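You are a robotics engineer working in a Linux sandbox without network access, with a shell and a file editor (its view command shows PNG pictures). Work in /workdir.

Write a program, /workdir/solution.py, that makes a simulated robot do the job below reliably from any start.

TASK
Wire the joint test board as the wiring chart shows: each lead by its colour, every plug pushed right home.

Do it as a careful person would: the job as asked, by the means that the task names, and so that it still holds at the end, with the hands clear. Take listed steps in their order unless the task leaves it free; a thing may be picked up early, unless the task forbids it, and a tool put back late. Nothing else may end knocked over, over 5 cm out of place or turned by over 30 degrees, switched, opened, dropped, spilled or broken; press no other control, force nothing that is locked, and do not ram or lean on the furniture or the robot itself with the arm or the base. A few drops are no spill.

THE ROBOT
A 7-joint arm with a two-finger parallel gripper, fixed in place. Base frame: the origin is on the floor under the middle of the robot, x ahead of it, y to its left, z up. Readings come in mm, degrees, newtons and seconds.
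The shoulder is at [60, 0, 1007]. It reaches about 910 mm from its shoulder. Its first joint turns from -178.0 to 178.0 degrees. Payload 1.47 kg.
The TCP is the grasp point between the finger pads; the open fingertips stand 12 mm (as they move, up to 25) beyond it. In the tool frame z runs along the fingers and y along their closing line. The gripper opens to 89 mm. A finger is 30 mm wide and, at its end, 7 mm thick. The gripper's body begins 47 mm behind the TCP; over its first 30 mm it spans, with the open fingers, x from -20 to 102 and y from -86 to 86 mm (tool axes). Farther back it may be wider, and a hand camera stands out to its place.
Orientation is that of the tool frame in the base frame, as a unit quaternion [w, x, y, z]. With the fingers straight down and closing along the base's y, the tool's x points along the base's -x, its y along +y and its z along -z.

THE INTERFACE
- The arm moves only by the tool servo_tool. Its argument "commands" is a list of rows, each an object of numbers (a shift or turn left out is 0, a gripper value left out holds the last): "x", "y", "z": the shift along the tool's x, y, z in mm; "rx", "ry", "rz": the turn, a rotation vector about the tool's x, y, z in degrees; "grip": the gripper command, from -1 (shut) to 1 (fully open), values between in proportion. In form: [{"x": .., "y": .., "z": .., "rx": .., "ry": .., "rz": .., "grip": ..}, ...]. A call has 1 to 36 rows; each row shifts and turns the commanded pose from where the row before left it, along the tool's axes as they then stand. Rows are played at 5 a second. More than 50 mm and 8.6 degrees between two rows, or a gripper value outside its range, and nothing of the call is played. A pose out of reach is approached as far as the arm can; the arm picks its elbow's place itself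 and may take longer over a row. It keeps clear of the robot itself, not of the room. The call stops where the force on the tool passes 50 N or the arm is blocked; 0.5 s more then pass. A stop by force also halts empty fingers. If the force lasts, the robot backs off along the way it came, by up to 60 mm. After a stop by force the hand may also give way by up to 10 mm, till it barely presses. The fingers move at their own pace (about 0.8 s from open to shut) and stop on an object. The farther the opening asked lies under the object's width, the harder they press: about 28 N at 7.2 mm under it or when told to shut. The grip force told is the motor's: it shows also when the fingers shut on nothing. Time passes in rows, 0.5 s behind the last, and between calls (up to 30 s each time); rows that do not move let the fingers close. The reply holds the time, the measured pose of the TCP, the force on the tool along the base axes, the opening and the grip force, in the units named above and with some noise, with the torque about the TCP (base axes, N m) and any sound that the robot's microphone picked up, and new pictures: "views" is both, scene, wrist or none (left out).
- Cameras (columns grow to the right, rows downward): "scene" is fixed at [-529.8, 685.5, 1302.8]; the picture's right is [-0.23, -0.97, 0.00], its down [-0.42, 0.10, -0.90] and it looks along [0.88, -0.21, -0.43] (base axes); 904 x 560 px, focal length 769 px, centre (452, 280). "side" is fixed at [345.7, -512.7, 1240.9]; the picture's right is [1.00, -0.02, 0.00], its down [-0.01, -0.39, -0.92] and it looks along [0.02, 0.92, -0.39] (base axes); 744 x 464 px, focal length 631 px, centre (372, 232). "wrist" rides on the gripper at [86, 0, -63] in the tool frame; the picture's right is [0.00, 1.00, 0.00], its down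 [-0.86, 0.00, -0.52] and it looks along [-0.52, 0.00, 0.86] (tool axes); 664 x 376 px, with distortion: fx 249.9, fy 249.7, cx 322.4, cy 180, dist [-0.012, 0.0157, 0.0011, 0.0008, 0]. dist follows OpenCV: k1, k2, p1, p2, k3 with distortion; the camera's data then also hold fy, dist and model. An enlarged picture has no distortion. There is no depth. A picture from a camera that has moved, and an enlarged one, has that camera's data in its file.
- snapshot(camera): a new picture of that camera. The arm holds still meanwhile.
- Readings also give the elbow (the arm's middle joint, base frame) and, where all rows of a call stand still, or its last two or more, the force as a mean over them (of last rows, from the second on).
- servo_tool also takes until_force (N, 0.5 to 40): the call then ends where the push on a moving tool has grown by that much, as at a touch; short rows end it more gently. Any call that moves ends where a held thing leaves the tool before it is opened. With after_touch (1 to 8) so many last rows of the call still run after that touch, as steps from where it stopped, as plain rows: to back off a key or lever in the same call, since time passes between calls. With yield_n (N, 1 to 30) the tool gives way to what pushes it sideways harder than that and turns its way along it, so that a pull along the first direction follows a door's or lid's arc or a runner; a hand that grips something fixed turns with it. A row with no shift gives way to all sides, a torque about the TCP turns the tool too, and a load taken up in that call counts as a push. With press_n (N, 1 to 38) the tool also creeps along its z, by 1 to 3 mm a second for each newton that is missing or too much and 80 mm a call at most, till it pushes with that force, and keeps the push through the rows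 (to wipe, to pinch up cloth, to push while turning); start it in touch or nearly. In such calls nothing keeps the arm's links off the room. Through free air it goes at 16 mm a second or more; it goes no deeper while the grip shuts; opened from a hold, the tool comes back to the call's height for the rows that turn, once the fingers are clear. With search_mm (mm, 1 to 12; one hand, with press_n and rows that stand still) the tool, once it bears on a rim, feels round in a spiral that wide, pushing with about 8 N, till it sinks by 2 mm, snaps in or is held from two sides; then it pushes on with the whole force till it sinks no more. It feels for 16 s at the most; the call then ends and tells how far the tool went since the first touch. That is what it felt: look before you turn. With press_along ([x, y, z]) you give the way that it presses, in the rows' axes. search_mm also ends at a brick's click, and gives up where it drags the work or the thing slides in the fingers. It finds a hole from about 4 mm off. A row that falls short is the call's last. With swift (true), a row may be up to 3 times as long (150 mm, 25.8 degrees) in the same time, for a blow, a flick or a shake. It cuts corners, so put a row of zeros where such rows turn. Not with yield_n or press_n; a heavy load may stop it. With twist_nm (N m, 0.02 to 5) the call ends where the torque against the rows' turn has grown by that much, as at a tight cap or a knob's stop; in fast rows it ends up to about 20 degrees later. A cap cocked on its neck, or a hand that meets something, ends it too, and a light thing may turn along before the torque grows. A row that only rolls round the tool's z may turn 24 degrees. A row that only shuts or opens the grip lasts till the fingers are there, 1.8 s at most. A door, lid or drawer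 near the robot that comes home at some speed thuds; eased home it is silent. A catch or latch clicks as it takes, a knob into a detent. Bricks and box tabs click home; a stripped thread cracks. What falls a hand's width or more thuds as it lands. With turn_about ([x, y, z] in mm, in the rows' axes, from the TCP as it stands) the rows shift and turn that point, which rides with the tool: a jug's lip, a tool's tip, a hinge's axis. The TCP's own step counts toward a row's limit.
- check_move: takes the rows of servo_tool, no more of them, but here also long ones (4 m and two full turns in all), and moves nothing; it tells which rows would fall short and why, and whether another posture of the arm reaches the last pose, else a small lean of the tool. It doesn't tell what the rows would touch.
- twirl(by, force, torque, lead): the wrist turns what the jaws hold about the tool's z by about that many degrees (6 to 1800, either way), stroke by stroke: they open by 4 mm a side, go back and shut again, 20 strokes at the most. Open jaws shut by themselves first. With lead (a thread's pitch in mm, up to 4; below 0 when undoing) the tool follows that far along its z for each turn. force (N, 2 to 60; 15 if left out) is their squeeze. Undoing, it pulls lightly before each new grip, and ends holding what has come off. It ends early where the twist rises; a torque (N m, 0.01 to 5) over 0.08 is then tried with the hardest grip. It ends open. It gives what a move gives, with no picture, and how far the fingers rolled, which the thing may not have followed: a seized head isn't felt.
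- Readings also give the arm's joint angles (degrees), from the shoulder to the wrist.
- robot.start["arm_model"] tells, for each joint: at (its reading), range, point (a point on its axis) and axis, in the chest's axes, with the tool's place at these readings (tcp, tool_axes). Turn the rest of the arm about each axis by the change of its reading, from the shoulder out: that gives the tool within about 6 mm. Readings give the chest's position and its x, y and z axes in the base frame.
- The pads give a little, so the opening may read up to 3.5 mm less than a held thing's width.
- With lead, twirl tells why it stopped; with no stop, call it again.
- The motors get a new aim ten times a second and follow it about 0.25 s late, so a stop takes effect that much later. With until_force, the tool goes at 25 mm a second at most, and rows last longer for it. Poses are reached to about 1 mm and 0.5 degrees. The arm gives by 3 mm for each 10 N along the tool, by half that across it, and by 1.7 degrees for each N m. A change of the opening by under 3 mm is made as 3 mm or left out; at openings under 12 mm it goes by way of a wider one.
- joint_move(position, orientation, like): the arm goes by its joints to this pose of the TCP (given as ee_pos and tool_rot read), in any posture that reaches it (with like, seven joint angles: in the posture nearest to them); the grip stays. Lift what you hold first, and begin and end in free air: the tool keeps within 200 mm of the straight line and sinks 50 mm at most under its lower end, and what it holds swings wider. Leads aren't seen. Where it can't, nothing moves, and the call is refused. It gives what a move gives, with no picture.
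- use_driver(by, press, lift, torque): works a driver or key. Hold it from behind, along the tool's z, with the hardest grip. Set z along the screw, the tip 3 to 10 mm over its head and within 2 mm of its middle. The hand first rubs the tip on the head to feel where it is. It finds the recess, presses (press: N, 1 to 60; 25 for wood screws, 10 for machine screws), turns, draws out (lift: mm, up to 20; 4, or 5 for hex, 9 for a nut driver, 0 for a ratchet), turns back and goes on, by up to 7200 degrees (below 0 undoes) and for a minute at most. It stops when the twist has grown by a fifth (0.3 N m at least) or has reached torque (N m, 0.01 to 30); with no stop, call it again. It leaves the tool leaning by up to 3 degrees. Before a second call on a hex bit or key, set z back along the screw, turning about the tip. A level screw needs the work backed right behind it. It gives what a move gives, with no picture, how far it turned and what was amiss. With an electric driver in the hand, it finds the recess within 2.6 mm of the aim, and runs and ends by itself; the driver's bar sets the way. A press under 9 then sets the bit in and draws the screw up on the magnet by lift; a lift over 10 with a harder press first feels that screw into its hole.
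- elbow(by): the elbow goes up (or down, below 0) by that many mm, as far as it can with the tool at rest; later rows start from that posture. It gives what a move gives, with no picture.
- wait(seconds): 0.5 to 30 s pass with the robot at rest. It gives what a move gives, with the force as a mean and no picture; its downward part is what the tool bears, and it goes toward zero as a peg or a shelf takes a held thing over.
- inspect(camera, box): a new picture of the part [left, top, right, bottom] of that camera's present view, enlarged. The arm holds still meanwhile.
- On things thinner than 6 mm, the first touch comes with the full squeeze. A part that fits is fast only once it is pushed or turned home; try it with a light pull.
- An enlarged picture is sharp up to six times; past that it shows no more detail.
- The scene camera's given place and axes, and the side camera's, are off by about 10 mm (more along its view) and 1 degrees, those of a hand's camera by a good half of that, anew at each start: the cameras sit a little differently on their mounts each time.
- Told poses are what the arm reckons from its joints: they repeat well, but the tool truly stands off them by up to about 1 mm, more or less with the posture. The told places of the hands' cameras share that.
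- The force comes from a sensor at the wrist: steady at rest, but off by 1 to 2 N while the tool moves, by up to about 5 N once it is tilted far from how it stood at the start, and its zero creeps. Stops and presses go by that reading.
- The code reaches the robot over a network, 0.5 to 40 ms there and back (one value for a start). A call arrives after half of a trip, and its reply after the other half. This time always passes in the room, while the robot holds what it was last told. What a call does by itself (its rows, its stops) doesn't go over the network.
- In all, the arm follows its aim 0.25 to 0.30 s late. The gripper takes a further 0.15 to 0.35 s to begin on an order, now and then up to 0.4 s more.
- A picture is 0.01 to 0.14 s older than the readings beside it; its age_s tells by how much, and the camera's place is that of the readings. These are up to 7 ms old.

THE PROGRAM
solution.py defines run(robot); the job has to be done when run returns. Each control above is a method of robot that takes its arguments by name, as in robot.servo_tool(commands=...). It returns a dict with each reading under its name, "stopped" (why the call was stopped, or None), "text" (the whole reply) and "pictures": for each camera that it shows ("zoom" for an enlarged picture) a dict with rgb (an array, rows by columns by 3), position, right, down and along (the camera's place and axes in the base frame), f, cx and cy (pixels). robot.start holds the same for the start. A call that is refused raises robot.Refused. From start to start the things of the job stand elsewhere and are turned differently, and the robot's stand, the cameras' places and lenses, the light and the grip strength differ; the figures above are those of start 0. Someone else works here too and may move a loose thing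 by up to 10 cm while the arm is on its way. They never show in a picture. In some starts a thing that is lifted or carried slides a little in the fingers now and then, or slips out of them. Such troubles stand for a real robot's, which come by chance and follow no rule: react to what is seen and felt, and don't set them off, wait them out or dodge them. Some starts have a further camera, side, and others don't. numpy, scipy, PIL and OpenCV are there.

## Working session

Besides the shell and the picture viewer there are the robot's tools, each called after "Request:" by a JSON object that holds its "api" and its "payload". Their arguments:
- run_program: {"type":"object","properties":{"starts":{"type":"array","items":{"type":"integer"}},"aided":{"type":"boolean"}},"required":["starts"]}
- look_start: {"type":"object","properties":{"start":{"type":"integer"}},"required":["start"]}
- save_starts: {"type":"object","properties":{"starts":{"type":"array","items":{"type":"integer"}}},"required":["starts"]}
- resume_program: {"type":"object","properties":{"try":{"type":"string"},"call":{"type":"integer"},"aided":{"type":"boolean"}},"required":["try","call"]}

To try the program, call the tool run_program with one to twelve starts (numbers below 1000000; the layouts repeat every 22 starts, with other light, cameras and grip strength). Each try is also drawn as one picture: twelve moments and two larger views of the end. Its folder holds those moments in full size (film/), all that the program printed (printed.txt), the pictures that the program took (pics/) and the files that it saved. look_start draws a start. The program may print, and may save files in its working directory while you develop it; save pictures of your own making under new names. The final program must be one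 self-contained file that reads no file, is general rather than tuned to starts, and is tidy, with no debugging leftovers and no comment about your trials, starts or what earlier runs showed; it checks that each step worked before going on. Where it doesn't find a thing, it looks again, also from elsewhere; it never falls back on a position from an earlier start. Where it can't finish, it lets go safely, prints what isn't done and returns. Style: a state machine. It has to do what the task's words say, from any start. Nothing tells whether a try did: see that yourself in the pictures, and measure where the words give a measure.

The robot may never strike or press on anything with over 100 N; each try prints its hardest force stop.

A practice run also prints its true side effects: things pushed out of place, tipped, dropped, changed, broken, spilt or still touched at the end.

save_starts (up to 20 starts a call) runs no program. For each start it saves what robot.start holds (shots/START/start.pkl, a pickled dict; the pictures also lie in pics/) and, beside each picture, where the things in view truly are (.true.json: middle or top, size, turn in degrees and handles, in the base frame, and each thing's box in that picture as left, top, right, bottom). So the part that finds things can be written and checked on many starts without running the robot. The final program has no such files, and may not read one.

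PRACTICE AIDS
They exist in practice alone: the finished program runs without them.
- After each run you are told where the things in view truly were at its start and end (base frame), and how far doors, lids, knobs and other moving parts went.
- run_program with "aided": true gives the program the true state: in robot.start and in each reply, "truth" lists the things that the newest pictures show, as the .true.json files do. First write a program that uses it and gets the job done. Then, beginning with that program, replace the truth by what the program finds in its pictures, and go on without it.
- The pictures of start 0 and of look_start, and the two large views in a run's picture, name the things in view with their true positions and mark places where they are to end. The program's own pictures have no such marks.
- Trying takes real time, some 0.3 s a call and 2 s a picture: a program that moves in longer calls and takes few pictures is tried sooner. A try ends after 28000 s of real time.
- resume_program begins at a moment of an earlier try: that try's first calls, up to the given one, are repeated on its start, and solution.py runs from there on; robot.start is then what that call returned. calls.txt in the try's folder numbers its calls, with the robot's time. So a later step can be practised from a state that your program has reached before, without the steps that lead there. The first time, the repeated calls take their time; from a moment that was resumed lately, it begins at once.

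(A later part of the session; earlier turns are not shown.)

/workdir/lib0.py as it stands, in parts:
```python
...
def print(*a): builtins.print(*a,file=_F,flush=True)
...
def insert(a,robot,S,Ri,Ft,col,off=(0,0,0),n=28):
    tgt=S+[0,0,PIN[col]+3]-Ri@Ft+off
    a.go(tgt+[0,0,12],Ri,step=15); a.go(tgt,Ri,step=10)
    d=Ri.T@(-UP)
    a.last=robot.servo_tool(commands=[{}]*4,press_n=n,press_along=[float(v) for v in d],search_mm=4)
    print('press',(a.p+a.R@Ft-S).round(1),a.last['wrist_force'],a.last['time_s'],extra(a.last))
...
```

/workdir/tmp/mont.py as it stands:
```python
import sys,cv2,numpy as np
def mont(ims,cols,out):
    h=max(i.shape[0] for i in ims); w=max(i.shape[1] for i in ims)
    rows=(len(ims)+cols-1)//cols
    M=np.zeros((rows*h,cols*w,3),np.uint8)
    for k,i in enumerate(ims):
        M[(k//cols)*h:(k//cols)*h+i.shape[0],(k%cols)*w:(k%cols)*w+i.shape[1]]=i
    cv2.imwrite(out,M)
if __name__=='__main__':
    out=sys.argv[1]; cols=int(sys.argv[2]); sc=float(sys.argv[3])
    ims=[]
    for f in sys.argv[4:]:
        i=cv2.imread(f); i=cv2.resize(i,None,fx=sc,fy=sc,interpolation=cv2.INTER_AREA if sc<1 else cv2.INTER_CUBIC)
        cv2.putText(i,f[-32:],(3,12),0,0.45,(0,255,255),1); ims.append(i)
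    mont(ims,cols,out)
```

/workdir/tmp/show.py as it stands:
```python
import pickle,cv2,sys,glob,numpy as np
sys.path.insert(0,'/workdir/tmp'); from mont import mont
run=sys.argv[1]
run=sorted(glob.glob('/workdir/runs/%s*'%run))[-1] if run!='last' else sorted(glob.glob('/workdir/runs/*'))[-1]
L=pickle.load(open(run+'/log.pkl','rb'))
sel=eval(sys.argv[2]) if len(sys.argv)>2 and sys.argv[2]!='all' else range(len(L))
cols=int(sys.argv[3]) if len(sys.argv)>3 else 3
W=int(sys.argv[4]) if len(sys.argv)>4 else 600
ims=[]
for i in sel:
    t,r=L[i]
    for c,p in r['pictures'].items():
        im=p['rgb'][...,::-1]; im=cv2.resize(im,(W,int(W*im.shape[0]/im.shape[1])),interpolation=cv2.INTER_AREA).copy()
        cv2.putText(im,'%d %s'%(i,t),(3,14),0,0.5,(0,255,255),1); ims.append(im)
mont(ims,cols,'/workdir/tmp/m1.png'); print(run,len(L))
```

View /workdir/tmp/m2.png

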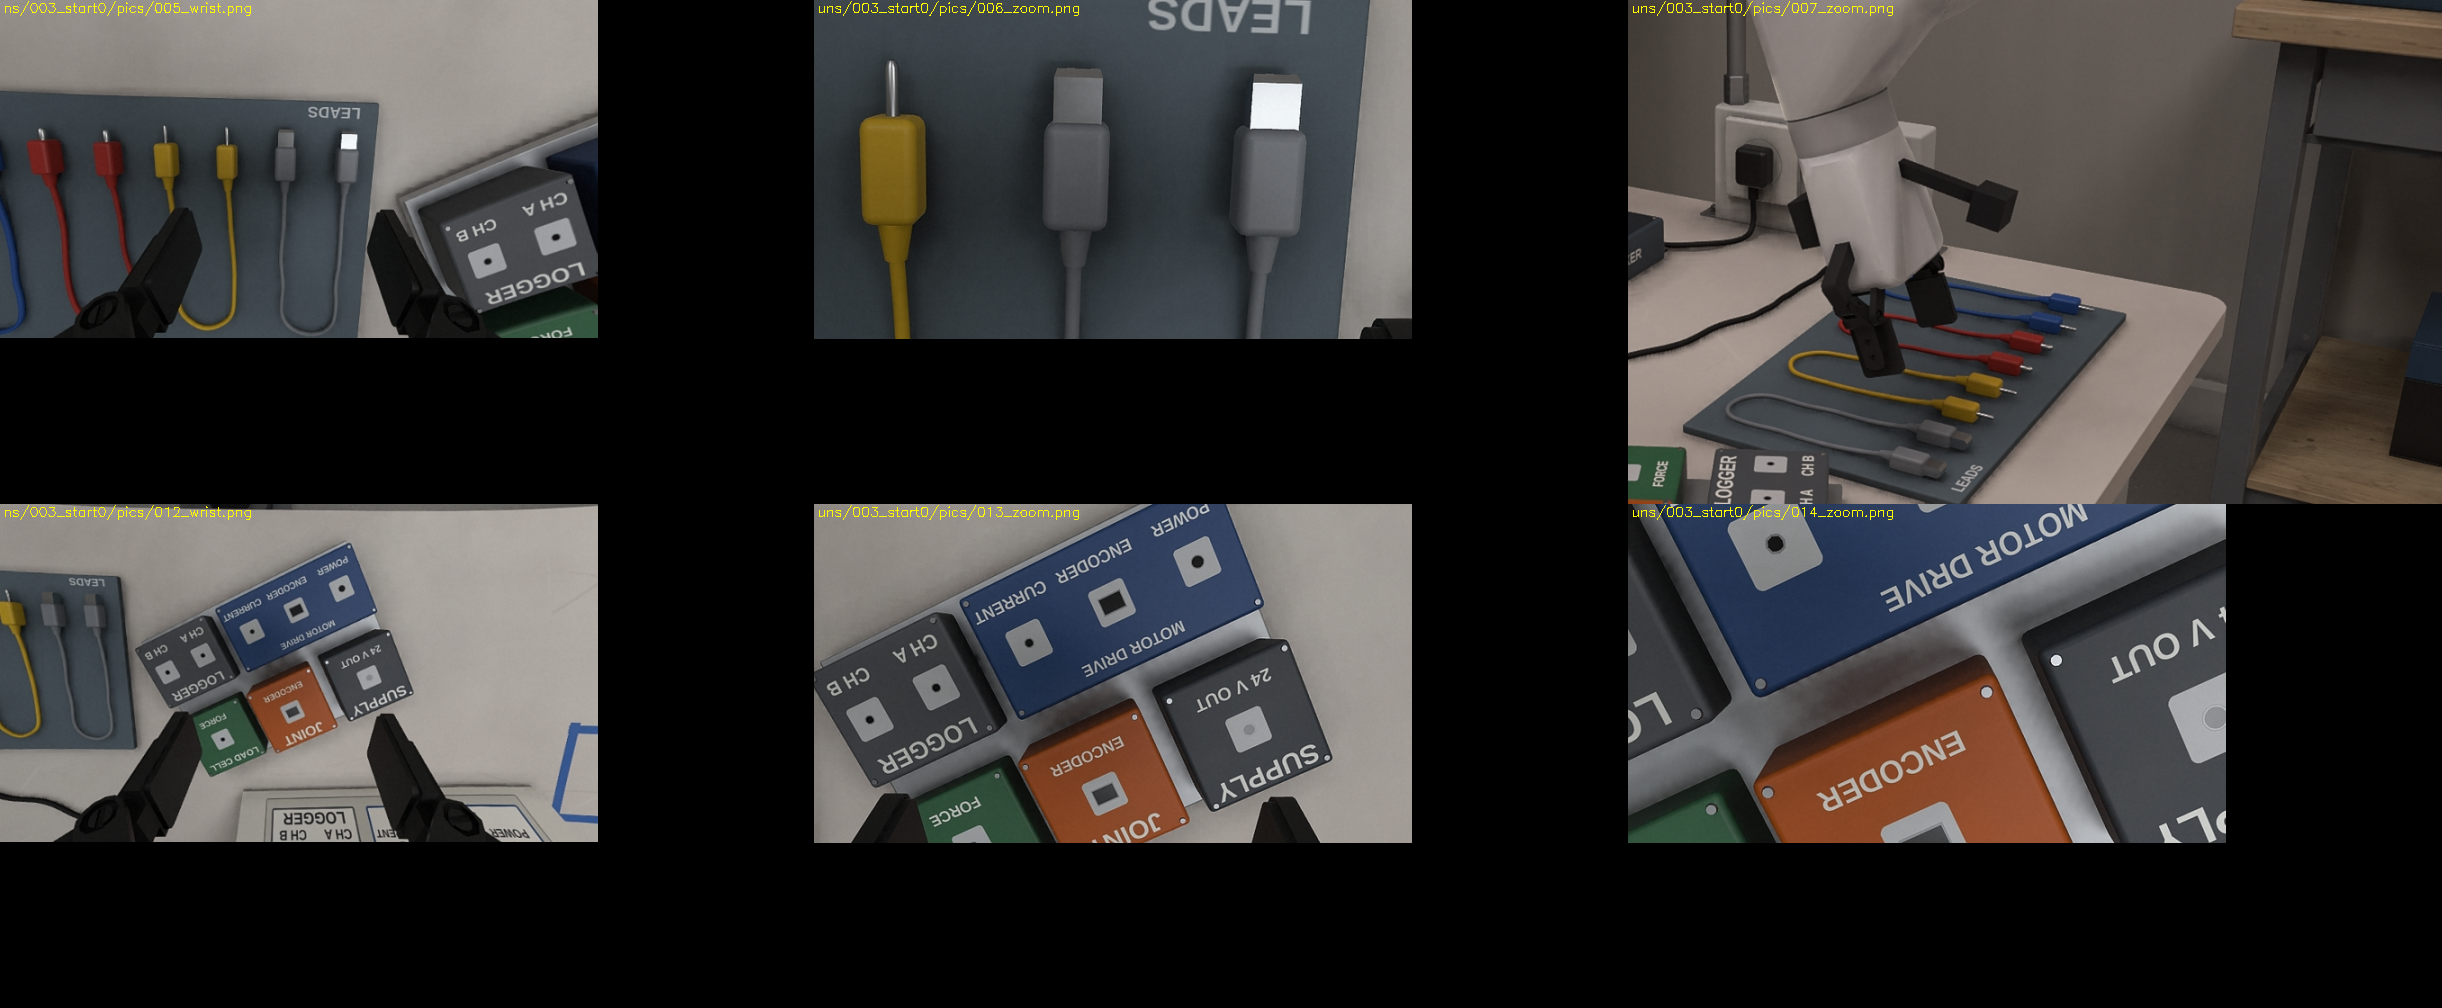

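View /workdir/tmp/m1.png

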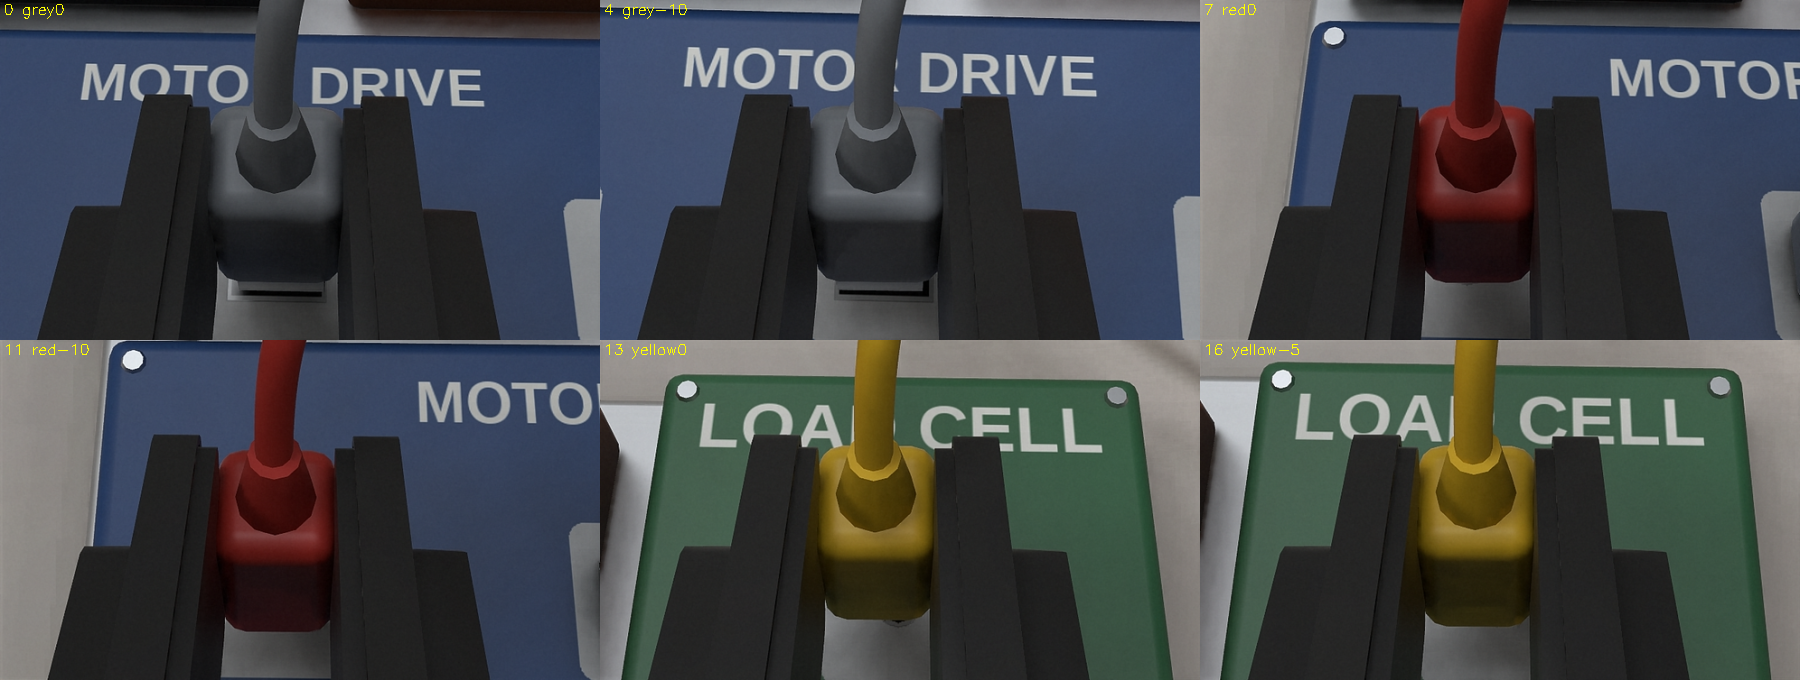

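```bash
cd /workdir; grep -v '^go\|^jm' runs/009_start0/dbg.txt | cut -c1-330 | head -50; ls runs/009_start0; python - <<'E'
import pickle,numpy as np
L=pickle.load(open('runs/005_start0/log.pkl','rb'))
for t,r in L[5:]:
    c=list(r['pictures'].values())[0]; g=c['rgb'].reshape(-1,3).astype(float)
    m=(g.min(1)>120)&(g[:,0]>g[:,2]+3)
    print(t,np.median(g[m],0),m.mean().round(2),np.percentile(g.min(1),99), list(r.keys()), [k for k in c])
E
```

```text
calls.txt
film
film.png
log.pkl
pics
printed.txt
solution.py
b [162. 156. 151.] 0.46 160.0 ['stopped', 'text', 'taken', 'pictures'] ['position', 'right', 'down', 'along', 'f', 'cx', 'cy', 'fy', 'dist', 'model', 'age_s', 'rgb']
bz [169. 163. 157.] 0.21 208.0 ['stopped', 'text', '1.95 times; it has an f, cx and cy of its own', 'pictures'] ['position', 'right', 'down', 'along', 'f', 'cx', 'cy', 'age_s', 'rgb']
b [166. 161. 155.] 0.49 175.0 ['stopped', 'text', 'taken', 'pictures'] ['position', 'right', 'down', 'along', 'f', 'cx', 'cy', 'fy', 'dist', 'model', 'age_s', 'rgb']
bz [164. 158. 153.] 0.3 200.0 ['stopped', 'text', '1.94 times; it has an f, cx and cy of its own', 'pictures'] ['position', 'right', 'down', 'along', 'f', 'cx', 'cy', 'age_s', 'rgb']
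b [168. 162. 157.] 0.44 179.0 ['stopped', 'text', 'taken', 'pictures'] ['position', 'right', 'down', 'along', 'f', 'cx', 'cy', 'fy', 'dist', 'model', 'age_s', 'rgb']
bz [158. 153. 147.] 0.29 201.0 ['stopped', 'text', '1.95 times; it has an f, cx and cy of its own', 'pictures'] ['position', 'right', 'down', 'along', 'f', 'cx', 'cy', 'age_s', 'rgb']
b [161. 156. 151.] 0.42 173.0 ['stopped', 'text', 'taken', 'pictures'] ['position', 'right', 'down', 'along', 'f', 'cx', 'cy', 'fy', 'dist', 'model', 'age_s', 'rgb']
bz [167. 161. 156.] 0.34 200.0 ['stopped', 'text', '1.94 times; it has an f, cx and cy of its own', 'pictures'] ['position', 'right', 'down', 'along', 'f', 'cx', 'cy', 'age_s', 'rgb']
b [164. 158. 153.] 0.43 172.0 ['stopped', 'text', 'taken', 'pictures'] ['position', 'right', 'down', 'along', 'f', 'cx', 'cy', 'fy', 'dist', 'model', 'age_s', 'rgb']
bz [164. 159. 153.] 0.23 208.0 ['stopped', 'text', '1.94 times; it has an f, cx and cy of its own', 'pictures'] ['position', 'right', 'down', 'along', 'f', 'cx', 'cy', 'age_s', 'rgb']grep: runs/009_start0/dbg.txt: No such file or directory
```

```bash
cd /workdir; cat e6.py; for d in runs/010_*; do echo $d; tail -4 $d/dbg.txt | cut -c1-250; done; ls runs/009_start0/film; python - <<'E'
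import json,glob
for s in range(22):
    T={}
    for f in glob.glob(f'shots/{s}/pics/*.true.json'):
        for t in json.load(open(f))['things']:
            T.setdefault(t['name'],[]).append(t)
    b=[k for k in T if 'board' in k]
    print(s,[(k,T[k][0]['centre'][:2],T[k][0].get('yaw')) for k in b], sorted(set(T)-set(b)-{c+' '+w for c in ('red','grey','blue','yellow') for w in ('plug','lead')}))
E
```

```text
import io,contextlib
def run(robot):
    a=Arm(robot); kin=Kin(robot.start)
    T0={}
    def quiet(f,*x,**k):
        with contextlib.redirect_stdout(io.StringIO()): f(*x,**k)
        e=[l for l in extra(a.last) if not l.startswith('mean')]
        if e: print('   !',a.last['time_s'],e)
    first={(t['name'],i):t['centre'] for i,t in enumerate(robot.start['truth']) if 'centre' in t}
    mat=np.mean([t['centre'] for t in robot.start['truth'] if t['name'].endswith(' lead')],0)
    quiet(jm,a,robot,kin,mat-hdir(45)*80+[0,0,260],tool_R(45,25))
    a.last=robot.servo_tool(commands=[{}],views='both')
    def moved(tag):
        for t in a.last['truth']:
            old=[c for (n,i),c in first.items() if n==t['name']]
            if old and 'centre' in t and min(np.linalg.norm(np.subtract(c,t['centre'])) for c in old)>6 and t['name'].split()[0] not in done: print(tag,'MOVED',t['name'],t['centre'],t.get('yaw'),old)
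    done=[]; moved('look')
    for col in ['grey','yellow','red','grey','yellow','red']:
        ps=[t for t in truth(a,col+' plug') if t['tilt']>80]
        if not ps: print('none',col); continue
        t=max(ps,key=lambda t:t['centre'][1]); az=t['yaw']+90
        if abs(az-45)>80: print('turned',t); continue
        F=np.array(t['centre'])-hdir(az)*(18-PIN[col]/2)
        p,R,Ft=grasp_pose(F,az,22,t['centre'][2]-7)
        quiet(a.go,p+[0,0,100],R); quiet(a.grip,34); moved('above')
        quiet(a.go,p+[0,0,10],R);quiet(a.go,p,R); moved('down'); quiet(a.grip,0); done.append(col)
        out=[]
        def rel():
            t=min(truth(a,col+' plug'),key=lambda t:np.linalg.norm(t['centre']-a.p))
            tilt=math.degrees(math.acos(-(a.R@np.array([-math.cos(math.radians(22)),0,math.sin(math.radians(22))]))[2]))
            out.append(([int(round(v)) for v in a.R.T@(t['centre']-a.p)],round(t['tilt']-tilt),a.last['width']))
        rel()
        quiet(a.go,p+[0,0,120],R,step=25); rel()
        quiet(a.go,p+hdir(az)*120+[0,0,150],tool_R(az,30),step=25); rel()
        quiet(a.go,p+[0,0,120],R,step=25); rel()
        quiet(a.go,p+[0,0,3],R,step=25); rel()
        print(col,a.last['time_s'],out if any(np.abs(np.subtract(o[0],out[0][0])).max()>1 or abs(o[1])>2 for o in out) else 'steady')
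        quiet(a.grip,34); quiet(a.go,p+[0,0,100],R)
runs/010_start1
runs/010_start12
runs/010_start3
runs/010_start4
runs/010_start5
runs/010_start6
runs/010_start7
runs/010_start9
00_0s.png
01_13s.png
02_24s.png
03_36s.png
04_48s.png
05_63s.png
06_75s.png
07_86s.png
08_102s.png
09_114s.png
10_128s.png
11_145s.png
0 [('kitting board', [505.0, 244.0], -46.0)] []
1 [('kitting board', [422.0, 309.0], -35.0), ('joint test board', [176.0, 613.0], -40.0)] ['violet test lamp cord']
2 [('joint test board', [346.0, 564.0], -42.0), ('kitting board', [620.0, 304.0], -44.0)] []
3 [('kitting board', [566.0, 292.0], -51.0)] []
4 [('kitting board', [553.0, 304.0], -43.0)] []
5 [('kitting board', [562.0, 189.0], -44.0)] []
6 [('kitting board', [583.0, 280.0], -42.0)] []
7 [('kitting board', [582.0, 176.0], -48.0)] []
8 [] []
9 [('kitting board', [516.0, 193.0], -46.0)] []
10 [('joint test board', [311.0, 545.0], -39.0)] []
11 [('kitting board', [632.0, 240.0], -47.0)] []
12 [('kitting board', [404.0, 288.0], -44.0)] ['tracker power switch', 'violet test lamp cord', 'violet test lamp plug']
13 [('kitting board', [474.0, 297.0], -48.0)] ['violet test lamp plug']
14 [('joint test board', [358.0, 599.0], -43.0)] []
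15 [('joint test board', [139.0, 498.0], -35.0), ('kitting board', [411.0, 246.0], -48.0)] []
16 [('joint test board', [308.0, 536.0], -22.0)] []
17 [('kitting board', [584.0, 281.0], -46.0)] []
18 [] []
19 [('joint test board', [226.0, 629.0], -39.0)] []
20 [('kitting board', [596.0, 241.0], -51.0), ('joint test board', [330.0, 563.0], -60.0)] []
21 [('kitting board', [458.0, 321.0], -52.0), ('joint test board', [215.0, 662.0], -55.0)] []tail: cannot open 'runs/010_start1/dbg.txt' for reading: No such file or directory
tail: cannot open 'runs/010_start12/dbg.txt' for reading: No such file or directory
tail: cannot open 'runs/010_start3/dbg.txt' for reading: No such file or directory
tail: cannot open 'runs/010_start4/dbg.txt' for reading: No such file or directory
tail: cannot open 'runs/010_start5/dbg.txt' for reading: No such file or directory
tail: cannot open 'runs/010_start6/dbg.txt' for reading: No such file or directory
tail: cannot open 'runs/010_start7/dbg.txt' for reading: No such file or directory
tail: cannot open 'runs/010_start9/dbg.txt' for reading: No such file or directory
```

```bash
cd /workdir; grep -v '^go\|^jm' runs/009_start0/printed.txt | cut -c1-300 | head -50; python tmp/show.py 009 "[2,3,6,7,10,11,14,15]" 4 480
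```

```text
===== grey
width 16.1
[([249.0, 286.0, 1061.0], -19.0, 63), ([226.0, 362.0, 780.0], 150.0, 10)]
[([248.0, 284.0, 1011.0], -19.0, 64), ([306.0, 359.0, 774.0], 128.0, 31)]
[([208.0, 398.0, 913.0], -19.0, 39), ([302.0, 368.0, 770.0], 68.0, 51)]
press [0.3 1.3 1.2] [-1.5, 0.6, 0.5] 28.6 ['mean force: [-1.44, -0.28, 10.21]', 'the tool went since the first touch: [-2.0, -4.2, -12.7]', 'heard: snap', 'stopped in row 4: it sank and bears again, or is held from two sides; the commanded pose is now the measured one']
[([167.0, 484.0, 805.0], -19.0, 1), ([289.0, 379.0, 769.0], 4.0, 47)]
[-1.3, 0.8, 0.3]
[([167.0, 484.0, 805.0], -20.0, 1), ([289.0, 379.0, 769.0], 4.0, 47)] [array([-51.69166278, -49.52748731, 805.        ]), array([  97.84625966, -109.0876229 ,  769.        ])]
===== yellow
width 14.0
[([375.0, 289.0, 1062.0], -40.0, 56), ([445.0, 340.0, 795.0], 118.0, 4)]
[([375.0, 288.0, 1013.0], -40.0, 56), ([442.0, 345.0, 782.0], 112.0, 20)]
[([331.0, 377.0, 915.0], -40.0, 31), ([437.0, 359.0, 770.0], 83.0, 64)]
press [ 1.6 -0.4 -0.7] [-1.0, 0.5, 0.9] 63.4 ['mean force: [-1.32, -0.55, 8.71]', 'the tool went since the first touch: [-0.8, -1.0, -11.5]', 'heard: snap', 'stopped in row 4: it sank and bears again, or is held from two sides; the commanded pose is now the measured one']
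[([276.0, 445.0, 805.0], -41.0, 2), ([421.0, 360.0, 768.0], 22.0, 75)]
[-0.5, 1.1, 0.1]
[([276.0, 445.0, 805.0], -41.0, 1), ([421.0, 360.0, 768.0], 21.0, 76)] [array([ 64.06701998, -50.91578292, 805.        ]), array([228.84050657, -84.07747945, 768.        ])]
===== blue
width 14.0
[([481.0, 407.0, 1062.0], -20.0, 56), ([512.0, 477.0, 785.0], 139.0, 3)]
[([481.0, 405.0, 1011.0], -19.0, 58), ([514.0, 484.0, 774.0], 126.0, 22)]
[([411.0, 480.0, 913.0], -19.0, 33), ([505.0, 495.0, 762.0], 104.0, 65)]
press [ 2.7 -0.2  7.4] [-0.3, 2.1, 1.2] 101.7 ['mean force: [0.04, 1.98, 8.45]', 'the tool went since the first touch: [4.5, -1.1, -8.2]', 'stopped in row 4: it sank and bears again, or is held from two sides; the commanded pose is now the measured one']
[([337.0, 532.0, 810.0], -17.0, 4), ([498.0, 500.0, 757.0], 67.0, 90)]
[-0.4, 1.8, 1.2]
[([337.0, 531.0, 810.0], -17.0, 2), ([498.0, 500.0, 757.0], 65.0, 90)] [array([ 93.74479181,  50.258472  , 810.        ]), array([256.06589527,  73.36386903, 757.        ])]
===== red
width 14.0
[([189.0, 297.0, 1063.0], -19.0, 56), ([196.0, 367.0, 792.0], 144.0, 5)]
[([190.0, 298.0, 1014.0], -19.0, 56), ([207.0, 370.0, 772.0], 133.0, 18)]
[([155.0, 412.0, 916.0], -19.0, 32), ([208.0, 382.0, 764.0], 76.0, 56)]
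press [-0.4  1.6 -0.4] [-1.4, 0.3, 0.2] 137.5 ['mean force: [-2.04, -0.2, 9.43]', 'the tool went since the first touch: [-0.3, -1.1, -8.2]', 'heard: snap', 'stopped in row 4: it sank and bears again, or is held from two sides; the commanded pose is now the measured one']
[([116.0, 501.0, 807.0], -18.0, 3), ([201.0, 386.0, 766.0], 1.0, 51)]
[-1.2, 1.2, -0.5]
[([116.0, 501.0, 807.0], -18.0, 3), ([201.0, 386.0, 766.0], 1.0, 51)] [array([-105.44776876,  -50.0576474 ,  807.        ]), array([  12.36164793, -131.11899046,  766.        ])]
/workdir/runs/009_start0 16
```

View /workdir/tmp/m1.png

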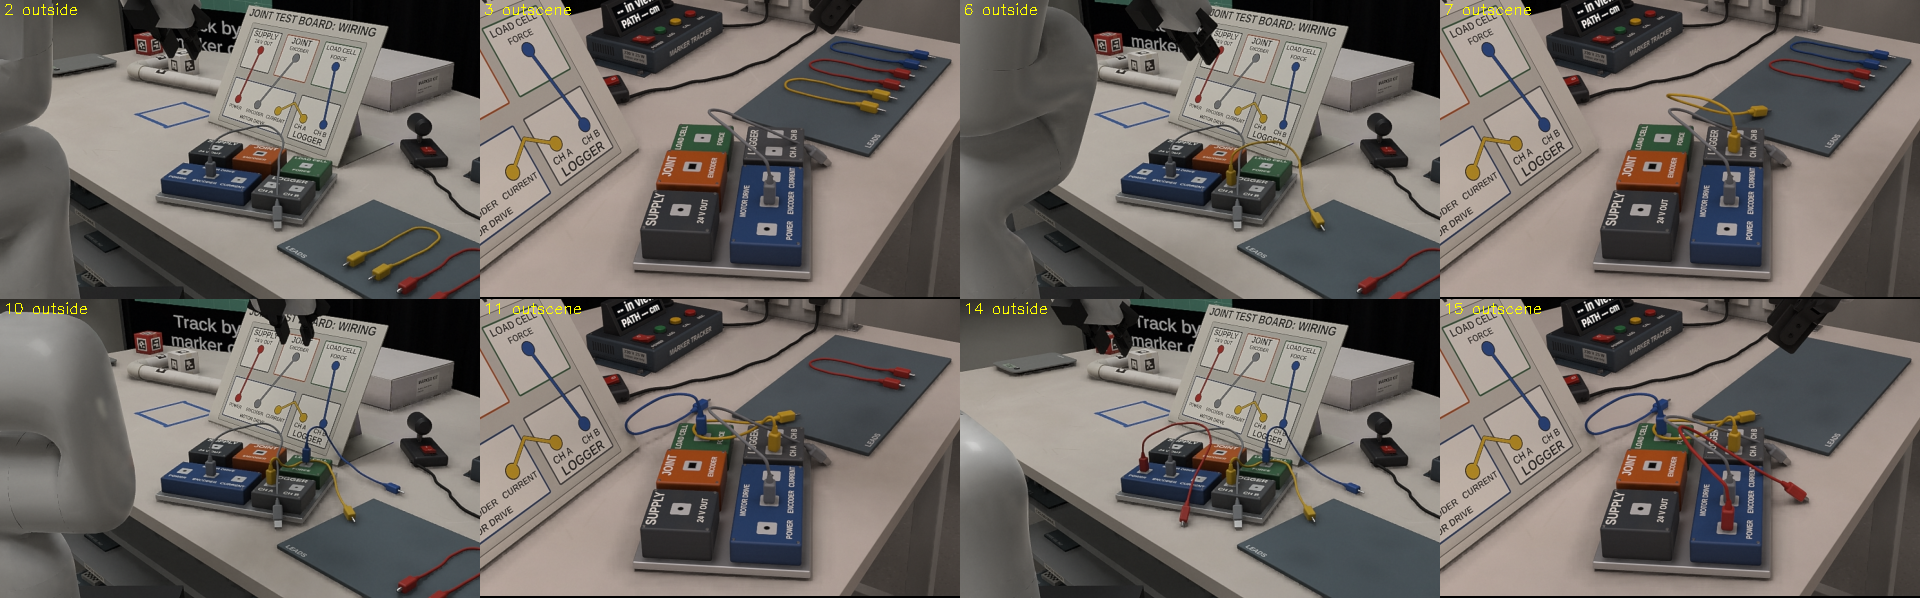

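```bash
mkdir -p /workdir/src; cd /workdir/src; cat > a_base.py <<'E'
"""Wires the joint test board as its chart shows.

The board is measured with the wrist camera. Each lead is then wired plug by plug: find the
plug, pick it up, see how it sits in the fingers and press it into its socket until it snaps.
Lengths are in mm, angles in degrees, forces in N.
"""
import itertools
import math
from collections import Counter, namedtuple

import cv2
import numpy as np
from scipy import ndimage, optimize
from scipy.spatial.transform import Rotation

# The chart: the sockets of each lead. The front row comes first, as the other plug then comes
# to rest clear of the board.
WIRING = {
    "red": ("POWER", "24 V OUT"),
    "grey": ("DRIVE ENCODER", "JOINT ENCODER"),
    "blue": ("CH B", "FORCE"),
    "yellow": ("CH A", "CURRENT"),
}

# The board's frame: x to the right, y to the back, z up from the table.
SOCKETS = {
    "24 V OUT": (-91, 49, 55), "JOINT ENCODER": (0, 49, 55), "FORCE": (92, 49, 44),
    "POWER": (-105, -50, 44), "DRIVE ENCODER": (-52, -50, 44), "CURRENT": (1, -50, 44),
    "CH A": (63, -50, 44), "CH B": (108, -50, 44),
}
Block = namedtuple("Block", "x0 x1 y0 y1 top colour")
BLOCKS = (
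    Block(-140, 140, -100, 100, 10, "metal"),
    Block(-131, -51, 11, 87, 55, "grey"), Block(-39, 39, 11, 87, 55, "orange"),
    Block(51, 131, 11, 87, 44, "green"), Block(-132, 28, -88, -12, 44, "blue"),
    Block(39, 131, -88, -12, 44, "grey"),
)
PLATE = 21.4  # side of the pale square round each socket
MAT_HEIGHT = 8

# A plug's frame: the origin in its front face, x toward the cable, y across its width.
Plug = namedtuple("Plug", "width pin keyed")
PLUGS = {"red": Plug(14, 10, False), "grey": Plug(16, 14, True),
         "blue": Plug(14, 15, False), "yellow": Plug(14, 15, False)}
BODY_LENGTH, BODY_HEIGHT, RELIEF_END = 26, 14, 36

FINGER_TIP, FINGER_HALF_WIDTH = 25, 15
OPENING = 32  # the fingers' opening round a plug
FINGER_ROW = 205  # the wrist picture shows no finger above this row

X, Y, UP = np.eye(3)


# ---------------------------------------------------------------------------------- geometry

def unit(v):
    return v / np.maximum(np.linalg.norm(v, axis=-1, keepdims=True), 1e-9)


def turn(axis, degrees):
    return Rotation.from_rotvec(np.multiply.outer(np.radians(degrees), axis)).as_matrix()


def heading(azimuth):
    return turn(UP, azimuth) @ X


def azimuth_of(v):
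    return math.degrees(math.atan2(v[1], v[0]))


def wrap(degrees):
    return (degrees + 180) % 360 - 180


def attitude(azimuth, tilt):
    """Axes with z down and x toward the azimuth, then x raised by the tilt."""
    return turn(UP, azimuth) @ turn(X, 180) @ turn(Y, tilt)


class Pose:
    def __init__(self, axes, place):
        self.axes, self.place = np.asarray(axes, float), np.asarray(place, float)

    def __matmul__(self, other):
        return Pose(self.axes @ other.axes, self.outer(other.place))

    def inverse(self):
        return Pose(self.axes.T, -self.place @ self.axes)

    def outer(self, points):
        return np.asarray(points) @ self.axes.T + self.place

    def inner(self, points):
        return (np.asarray(points) - self.place) @ self.axes

    def shifted(self, shift):
        return Pose(self.axes, self.place + shift)

    def backed(self, distance):
        return self.shifted(-distance * self.axes[:, 2])

    def angle_to(self, other):
        return math.degrees(Rotation.from_matrix(self.axes.T @ other.axes).magnitude())

    @property
    def azimuth(self):
        return azimuth_of(self.axes[:, 1]) + 90


def small_pose(values):
    return Pose(Rotation.from_rotvec(values[3:], degrees=True).as_matrix(), values[:3])


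def grid(xs, ys, zs):
    return np.stack(np.meshgrid(xs, ys, zs, indexing="ij"), -1).astype(float)


# ----------------------------------------------------------------------------------- the arm

class Kinematics:
    """The arm's joints, to tell which poses it reaches comfortably and in what posture."""

    def __init__(self, start):
        model = start["arm_model"]
        chest = Pose(np.transpose(start["chest axes"]), start["chest position"])
        self.zero = np.array(model["at"])
        self.low, self.high = np.transpose(model["range"])
        self.points = chest.outer(model["point"])
        self.axes = unit(np.array(model["axis"]) @ chest.axes.T)
        self.tool = chest @ Pose(np.transpose(model["tool_axes"]), model["tcp"])
        self.shoulder = self.points[1]

    def bearing(self, place):
        return azimuth_of(place - self.shoulder)

    def forward(self, joints):
        turns = Rotation.from_rotvec(self.axes * np.radians(joints - self.zero)[:, None])
        link, points, axes = Pose(np.eye(3), np.zeros(3)), [], []
        for point, axis, rotation in zip(self.points, self.axes, turns.as_matrix()):
            points.append(link.outer(point))
            axes.append(link.axes @ axis)
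            link = link @ Pose(rotation, point - rotation @ point)
        return link @ self.tool, np.array(points), np.array(axes)

    def posture(self, pose):
        """Joint angles with the elbow up and clear of all limits, or None."""
        bearing = self.bearing(pose.backed(240).place)
        joints = np.array([bearing, 0, 0, 110, 0, 50, -wrap(pose.azimuth - bearing)])
        for _ in range(40):
            tool, points, axes = self.forward(joints)
            miss = np.r_[(pose.place - tool.place) / 300,
                         Rotation.from_matrix(pose.axes @ tool.axes.T).as_rotvec()]
            if np.abs(miss).max() < 1e-3:
                return joints if 250 < np.linalg.norm(points[5] - self.shoulder) < 632 else None
            jacobian = np.r_[np.cross(axes, tool.place - points).T / 300, axes.T]
            jacobian[:, 2] = 0
            step = np.degrees(jacobian.T @ np.linalg.solve(
                jacobian @ jacobian.T + 1e-3 * np.eye(6), miss))
            step *= min(1, 20 / max(np.abs(step).max(), 1e-9))
            joints = np.clip(joints + step, self.low + 5, self.high - 5)
        return None


class Arm:
    def __init__(self, robot):
        self.robot = robot
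        self.reading = robot.start
        self.kinematics = Kinematics(robot.start)
        self.wide = View(robot.start["pictures"]["wrist"])
        self.mount = self.pose.inverse() @ self.wide.pose
        self.mount_error = small_pose(np.zeros(6))

    @property
    def pose(self):
        w, x, y, z = self.reading["tool_rot"]
        return Pose(Rotation.from_quat([x, y, z, w]).as_matrix(), self.reading["ee_pos"])

    @property
    def width(self):
        return self.reading["width"]

    def reaches(self, *poses):
        return all(self.kinematics.posture(pose) is not None for pose in poses)

    def is_at(self, pose):
        return np.linalg.norm(pose.place - self.pose.place) < 4 and pose.angle_to(self.pose) < 3

    def rows(self, start, end, step):
        """Rows along a straight line that never turn the wrist through its limit."""
        bearing = self.kinematics.bearing(start.place)
        sweep = wrap(self.kinematics.bearing(end.place) - bearing)
        spin = sweep + wrap(end.azimuth - bearing - sweep) - wrap(start.azimuth - bearing)
        rest = Rotation.from_matrix(start.axes.T @ turn(UP, -spin) @ end.axes).as_rotvec()
        count = math.ceil(max(np.linalg.norm(end.place - start.place) / step,
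                              (abs(spin) + math.degrees(np.linalg.norm(rest))) / 8.4, 1))
        rows, last = [], start
        for share in np.arange(1, count + 1) / count:
            axes = turn(UP, share * spin) @ start.axes @ Rotation.from_rotvec(share * rest).as_matrix()
            pose = Pose(axes, start.place + share * (end.place - start.place))
            change = last.inverse() @ pose
            values = np.r_[change.place, Rotation.from_matrix(change.axes).as_rotvec(degrees=True)]
            rows.append(dict(zip(("x", "y", "z", "rx", "ry", "rz"), values.tolist())))
            last = pose
        return rows

    def move(self, *poses, step=45, opening=None, **options):
        """Goes through the poses and tells whether the tool came to the last one."""
        path = (self.pose,) + poses
        rows = [row for start, end in zip(path, poses) for row in self.rows(start, end, step)]
        if opening is not None:
            rows[0]["grip"] = opening / 44.5 - 1
        for first in range(0, len(rows), 36):
            self.reading = self.robot.servo_tool(commands=rows[first:first + 36], **options)
            if self.reading["stopped"]:
                break
        return self.is_at(poses[-1])

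    def jump(self, pose):
        """Goes by the joints, through free air, and ends with the elbow up."""
        joints = self.kinematics.posture(pose)
        if joints is None:
            return False
        x, y, z, w = Rotation.from_matrix(pose.axes).as_quat().tolist()
        try:
            self.reading = self.robot.joint_move(
                position=pose.place.tolist(), orientation=[w, x, y, z], like=joints.tolist())
        except self.robot.Refused:
            return self.move(pose)
        return self.is_at(pose)

    def grip(self, opening):
        self.reading = self.robot.servo_tool(commands=[{"grip": opening / 44.5 - 1}])

    def wait(self, seconds):
        self.reading = self.robot.wait(seconds=seconds)

    def press_down(self, force, **options):
        """Presses straight down and tells whether something was heard to snap."""
        self.reading = self.robot.servo_tool(
            commands=[{}] * 4, press_n=force, press_along=(-UP @ self.pose.axes).tolist(), **options)
        return any(line.startswith("heard") and "snap" in line
                   for line in self.reading["text"].splitlines())

    def look(self, target=None, span=None):
        """A wrist picture, span mm wide round the target, or else the whole view."""
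        height, width = self.wide.rgb.shape[:2]
        box = [0, 0, width, height]
        if target is not None:
            local = (self.pose @ self.mount).inner(target)
            half = min(self.wide.focal * span / 2 / local[2] / width, 0.5) * np.array([width, height])
            middle = self.wide.centre + self.wide.focal * local[:2] / local[2]
            middle = np.clip(middle, half, [width, height] - half)
            box = [int(v) for v in np.r_[middle - half, middle + half]]
        picture = self.robot.inspect(camera="wrist", box=box)["pictures"]["zoom"]
        view = View(picture, self.mount_error)
        view.finger_row = view.centre[1] + (FINGER_ROW - self.wide.centre[1]) * view.focal / self.wide.focal
        return view


# ---------------------------------------------------------------------------------- pictures

class View:
    """A picture and the pinhole camera that took it."""

    def __init__(self, picture, mount_error=None):
        self.rgb = picture["rgb"].astype(np.float32)
        self.told = Pose(np.transpose([picture[k] for k in ("right", "down", "along")]), picture["position"])
        self.pose = self.told if mount_error is None else self.told @ mount_error
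        self.focal = picture["f"]
        self.centre = np.array([picture["cx"], picture["cy"]])
        self.finger_row = np.inf

    def project(self, points):
        local = self.pose.inner(points)
        return self.centre - 0.5 + self.focal * local[..., :2] / np.maximum(local[..., 2:], 1)

    def scale(self, point):
        """Pixels for each mm at that point."""
        return self.focal / max(self.pose.inner(point)[2], 50)

    def sample(self, image, points):
        """The image's values where the points show; 0 outside it."""
        pixels = np.clip(self.project(points), -9, 9999).astype(np.float32)
        values = cv2.remap(image, pixels.reshape(len(pixels), -1, 2), None, cv2.INTER_LINEAR)
        return values.reshape(pixels.shape[:-1] + image.shape[2:])

    def above_fingers(self, image):
        return image * (np.arange(len(image)) < self.finger_row).reshape((-1,) + (1,) * (image.ndim - 1))


# --------------------------------------------------------------------------------- the board

MODULE_HUES = {"orange": (10, 34), "green": (100, 165), "blue": (205, 240)}


def spot_board(view, shoulder):
    """The board's rough pose from its three coloured modules, or None."""
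    hsv = cv2.cvtColor(cv2.GaussianBlur(view.above_fingers(view.rgb), (0, 0), 1) / 255, cv2.COLOR_RGB2HSV)
    cell, top = 4, shoulder[2] - 208
    steps = np.arange(-1000, 1000, cell)
    plane = grid(steps, steps, [top])[:, :, 0]
    blobs, model = [], []
    for block in BLOCKS:
        if block.colour not in MODULE_HUES:
            continue
        low, high = MODULE_HUES[block.colour]
        vivid = 0.55 if block.colour == "orange" else 0.33
        mask = (hsv[..., 0] > low) & (hsv[..., 0] < high) & (hsv[..., 1] > vivid) & (hsv[..., 2] > 0.13)
        mask = (view.sample(mask.astype(np.float32), plane) > 0.5).astype(np.uint8)
        mask = cv2.morphologyEx(mask, cv2.MORPH_CLOSE, np.ones((5, 5)))
        mask = cv2.morphologyEx(mask, cv2.MORPH_OPEN, np.ones((5, 5)))
        _, _, stats, middles = cv2.connectedComponentsWithStats(mask)
        share = stats[1:, 4] * cell ** 2 / ((block.x1 - block.x0) * (block.y1 - block.y0))
        blobs.append([complex(*(steps[0] + cell * m[::-1])) for m in middles[1:][(share > 0.35) & (share < 3)]])
        model.append(complex(block.x0 + block.x1, block.y0 + block.y1) / 2)
    model, best, pose = np.array(model), 30, None
    for seen in map(np.array, itertools.product(*blobs)):
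        spin = np.vdot(model - model.mean(), seen - seen.mean())
        spin /= abs(spin)
        origin = seen.mean() - spin * model.mean()
        misfit = np.abs(origin + spin * model - seen).max()
        if misfit < best:
            best, pose = misfit, Pose(turn(UP, np.angle(spin, deg=True)), [origin.real, origin.imag, top - 49])
    return pose


def find_plates(view, board, names, reach):
    """Where the socket plates show, within reach mm of where they should: {name: pixel}."""
    cell = 0.25
    steps = np.arange(-14, 14 + cell / 2, cell)
    ring = np.maximum.outer(np.abs(steps), np.abs(steps)) - PLATE / 2
    inside, outside = (ring < 0) & (ring > -2.5), (ring > 0) & (ring < 2.5)
    template = (inside / inside.sum() - outside / outside.sum()).astype(np.float32)
    steps = np.arange(-14 - reach, 14 + reach + cell / 2, cell)
    patch = grid(steps, steps, [0])[:, :, 0]
    paleness = view.rgb.min(2)
    found = {}
    for name in names:
        image = view.sample(paleness, board.outer(patch + SOCKETS[name]))
        response = cv2.matchTemplate(image, template, cv2.TM_CCORR)
        i, j = np.unravel_index(response.argmax(), response.shape)
        window = image[i:i + len(ring), j:j + len(ring)]
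        pale, dark = np.percentile(window[inside & (ring < -1)], 3), np.percentile(window[outside & (ring > 1)], 90)
        if pale > 1.25 * dark + 10 and min(i, j) > 0 and max(i, j) < len(response) - 1:
            peak = np.maximum(response - 0.93 * response[i, j], 0)
            shift = cell * np.array(ndimage.center_of_mass(peak)) - reach
            found[name] = view.project(board.outer(np.r_[shift, 0] + SOCKETS[name]))
    return found


def fit_board(board, sightings):
    """The board's pose, the camera's mounting error and the misfit in mm, from (view, plates) pairs."""
    def unpack(values):
        return board @ Pose(turn(UP, values[3]), values[:3]), small_pose(values[4:])

    def misses(values):
        pose, error = unpack(values)
        result = []
        for view, plates in sightings:
            view.pose = view.told @ error
            for name, pixel in plates.items():
                socket = pose.outer(SOCKETS[name])
                result.extend((view.project(socket) - pixel) / view.scale(socket))
        return np.r_[result, values[2] / 30, values[4:7] / 15, values[7:] / 2]

    fit = optimize.least_squares(misses, np.zeros(10), loss="soft_l1", f_scale=0.5)
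    return unpack(fit.x) + (np.median(np.abs(misses(fit.x)[:-7])),)
E
cd ..; cat > tmp/t_board.py <<'E'
import sys,pickle,json,glob,time; sys.path.insert(0,'/workdir/src')
from a_base import *
for s in range(22):
    st=pickle.load(open(f'/workdir/shots/{s}/start.pkl','rb'))
    k=Kinematics(st); out=[]
    for c,p in st['pictures'].items():
        t=time.time(); b=spot_board(View(p),k.shoulder)
        out.append((c,None if b is None else (b.place.round().astype(int).tolist(),round(azimuth_of(b.axes[:,0])))))
    tr=[(t['centre'],t['yaw']) for f in glob.glob(f'/workdir/shots/{s}/pics/*.true.json') for t in json.load(open(f))['things'] if t['name']=='joint test board']
    print(s,k.shoulder.round(),out,tr[:1],round(time.time()-t,2))
E
python tmp/t_board.py
```

```text
0 [  60.    0. 1007.] [('scene', None), ('wrist', None), ('side', None)] [] 0.05
1 [  60.   -0. 1007.] [('scene', ([175, 611, 750], -43)), ('wrist', None), ('side', None)] [([176.0, 613.0, 777.0], -40.0)] 0.05
2 [  60.   -0. 1007.] [('scene', ([299, 581, 750], -50)), ('wrist', None), ('side', None)] [([346.0, 564.0, 777.0], -42.0)] 0.05
3 [  60.    0. 1007.] [('scene', ([248, 583, 750], -45)), ('wrist', None), ('side', None)] [] 0.07
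4 [  60.    0. 1007.] [('scene', ([204, 594, 750], -69)), ('wrist', None), ('side', ([253, 539, 750], -65))] [] 0.06
5 [  60.    0. 1007.] [('scene', None), ('wrist', None), ('side', None)] [] 0.05
6 [  60.    0. 1007.] [('scene', ([263, 549, 750], -43)), ('wrist', None), ('side', None)] [] 0.06
7 [  60.    0. 1007.] [('scene', ([309, 483, 750], -61)), ('wrist', None), ('side', ([356, 447, 750], -61))] [] 0.06
8 [  60.   -0. 1007.] [('scene', None), ('wrist', None), ('side', None)] [] 0.06
9 [  60.   -0. 1007.] [('scene', ([257, 517, 750], -61)), ('wrist', None), ('side', None)] [] 0.05
10 [  60.    0. 1007.] [('scene', ([331, 554, 750], -41)), ('wrist', ([298, 534, 750], -42)), ('side', None)] [([311.0, 545.0, 777.0], -39.0)] 0.06
11 [  60.    0. 1007.] [('scene', None), ('wrist', None), ('side', None)] [] 0.05
12 [  60.   -0. 1007.] [('scene', ([119, 585, 750], -72)), ('wrist', None), ('side', ([124, 568, 750], -70))] [] 0.06
13 [  60.    0. 1007.] [('scene', None), ('wrist', None), ('side', None)] [] 0.06
14 [  60.    0. 1007.] [('scene', None), ('wrist', None), ('side', None)] [([358.0, 599.0, 777.0], -43.0)] 0.06
15 [  60.    0. 1007.] [('scene', None), ('wrist', None), ('side', None)] [([139.0, 498.0, 777.0], -35.0)] 0.04
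16 [  60.    0. 1007.] [('scene', None), ('wrist', None), ('side', None)] [([308.0, 536.0, 777.0], -22.0)] 0.05
17 [  60.    0. 1007.] [('scene', ([299, 527, 750], -51)), ('wrist', None), ('side', None)] [] 0.07
18 [  60.    0. 1007.] [('scene', ([285, 639, 750], -36)), ('wrist', None), ('side', None)] [] 0.06
19 [  60.    0. 1007.] [('scene', ([208, 629, 750], -44)), ('wrist', None), ('side', None)] [([226.0, 629.0, 777.0], -39.0)] 0.06
20 [  60.   -0. 1007.] [('scene', ([269, 572, 750], -66)), ('wrist', None), ('side', ([329, 553, 750], -61))] [([330.0, 563.0, 777.0], -60.0)] 0.06
21 [  60.   -0. 1007.] [('scene', ([208, 667, 750], -61)), ('wrist', ([211, 647, 750], -49)), ('side', None)] [([215.0, 662.0, 777.0], -55.0)] 0.06
```

```bash
cd /workdir; python tmp/mont.py tmp/m1.png 3 0.65 shots/{5,8,11,13,14,15,16}/pics/*scene.png shots/{14,16}/pics/*wrist.png; python - <<'E'
import pickle,numpy as np
for s in range(22):
    st=pickle.load(open(f'shots/{s}/start.pkl','rb')); o=[]
    for c,p in st['pictures'].items():
        g=p['rgb'].reshape(-1,3).astype(float); l=g.min(1); m=(l>np.percentile(l,80))&(l<np.percentile(l,97))
        o.append((c,np.median(g[m],0).astype(int).tolist(),round(p['f'])))
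    print(s,o,st['pictures']['wrist']['rgb'].shape,st['pictures']['wrist']['cy'],st['ee_pos'])
E
```

```text
0 [('scene', [176, 162, 152], 769), ('wrist', [143, 138, 133], 250), ('side', [163, 157, 149], 631)] (376, 664, 3) 180.0 [455.6, -82.1, 1038.9]
1 [('scene', [181, 169, 158], 768), ('wrist', [165, 144, 132], 250), ('side', [147, 139, 132], 631)] (376, 664, 3) 180.0 [316.0, 414.4, 1069.0]
2 [('scene', [170, 149, 132], 769), ('wrist', [156, 139, 123], 250), ('side', [187, 170, 155], 637)] (376, 664, 3) 180.0 [303.4, 347.6, 1019.4]
3 [('scene', [159, 162, 159], 769), ('wrist', [149, 140, 135], 250), ('side', [182, 168, 161], 637)] (376, 664, 3) 180.0 [347.3, 143.2, 1043.9]
4 [('scene', [167, 163, 150], 769), ('wrist', [186, 177, 156], 250), ('side', [173, 164, 150], 637)] (376, 664, 3) 180.0 [373.9, 186.5, 1097.6]
5 [('scene', [181, 181, 183], 769), ('wrist', [168, 164, 164], 250), ('side', [172, 169, 167], 624)] (376, 664, 3) 180.0 [473.6, 62.8, 1006.4]
6 [('scene', [161, 151, 146], 769), ('wrist', [131, 127, 124], 250), ('side', [147, 139, 135], 590)] (376, 664, 3) 180.0 [499.1, 88.2, 1045.5]
7 [('scene', [181, 180, 174], 769), ('wrist', [159, 160, 159], 250), ('side', [172, 171, 164], 625)] (376, 664, 3) 180.0 [460.7, 43.5, 1043.5]
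8 [('scene', [203, 186, 173], 769), ('wrist', [189, 170, 159], 250), ('side', [201, 183, 167], 637)] (376, 664, 3) 180.0 [448.6, 58.3, 1107.8]
9 [('scene', [208, 195, 187], 769), ('wrist', [171, 156, 150], 250), ('side', [222, 215, 215], 637)] (376, 664, 3) 180.0 [458.1, -37.6, 1035.5]
10 [('scene', [198, 192, 185], 730), ('wrist', [193, 186, 178], 250), ('side', [181, 171, 166], 572)] (376, 664, 3) 180.0 [152.7, 481.8, 1045.7]
11 [('scene', [166, 154, 140], 769), ('wrist', [170, 156, 146], 250), ('side', [177, 164, 148], 637)] (376, 664, 3) 180.0 [411.6, 202.7, 1110.5]
12 [('scene', [165, 167, 164], 769), ('wrist', [167, 153, 142], 250), ('side', [167, 158, 149], 585)] (376, 664, 3) 180.0 [374.5, 380.5, 1085.5]
13 [('scene', [189, 175, 163], 769), ('wrist', [150, 137, 129], 250), ('side', [183, 158, 146], 637)] (376, 664, 3) 180.0 [417.3, 45.7, 1020.9]
14 [('scene', [164, 159, 154], 769), ('wrist', [168, 157, 149], 250), ('side', [151, 140, 131], 622)] (376, 664, 3) 180.0 [224.8, 348.6, 1041.2]
15 [('scene', [176, 168, 161], 769), ('wrist', [167, 158, 150], 250), ('side', [175, 163, 153], 613)] (376, 664, 3) 180.0 [168.1, 316.1, 1107.1]
16 [('scene', [178, 160, 147], 755), ('wrist', [175, 159, 148], 250), ('side', [179, 165, 156], 575)] (376, 664, 3) 180.0 [143.4, 400.1, 1009.4]
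17 [('scene', [213, 194, 181], 769), ('wrist', [177, 154, 140], 250), ('side', [194, 172, 155], 637)] (376, 664, 3) 180.0 [431.6, 134.5, 1042.6]
18 [('scene', [192, 182, 171], 705), ('wrist', [200, 177, 162], 250), ('side', [181, 166, 152], 622)] (376, 664, 3) 180.0 [391.4, 3.0, 1092.6]
19 [('scene', [182, 166, 158], 714), ('wrist', [167, 151, 142], 250), ('side', [168, 157, 150], 580)] (376, 664, 3) 180.0 [53.7, 525.7, 1038.4]
20 [('scene', [166, 162, 161], 769), ('wrist', [158, 153, 150], 250), ('side', [182, 173, 167], 584)] (376, 664, 3) 180.0 [414.5, 337.2, 1050.8]
21 [('scene', [191, 181, 176], 769), ('wrist', [178, 170, 166], 250), ('side', [165, 152, 147], 537)] (376, 664, 3) 180.0 [170.6, 333.9, 1017.3]
```

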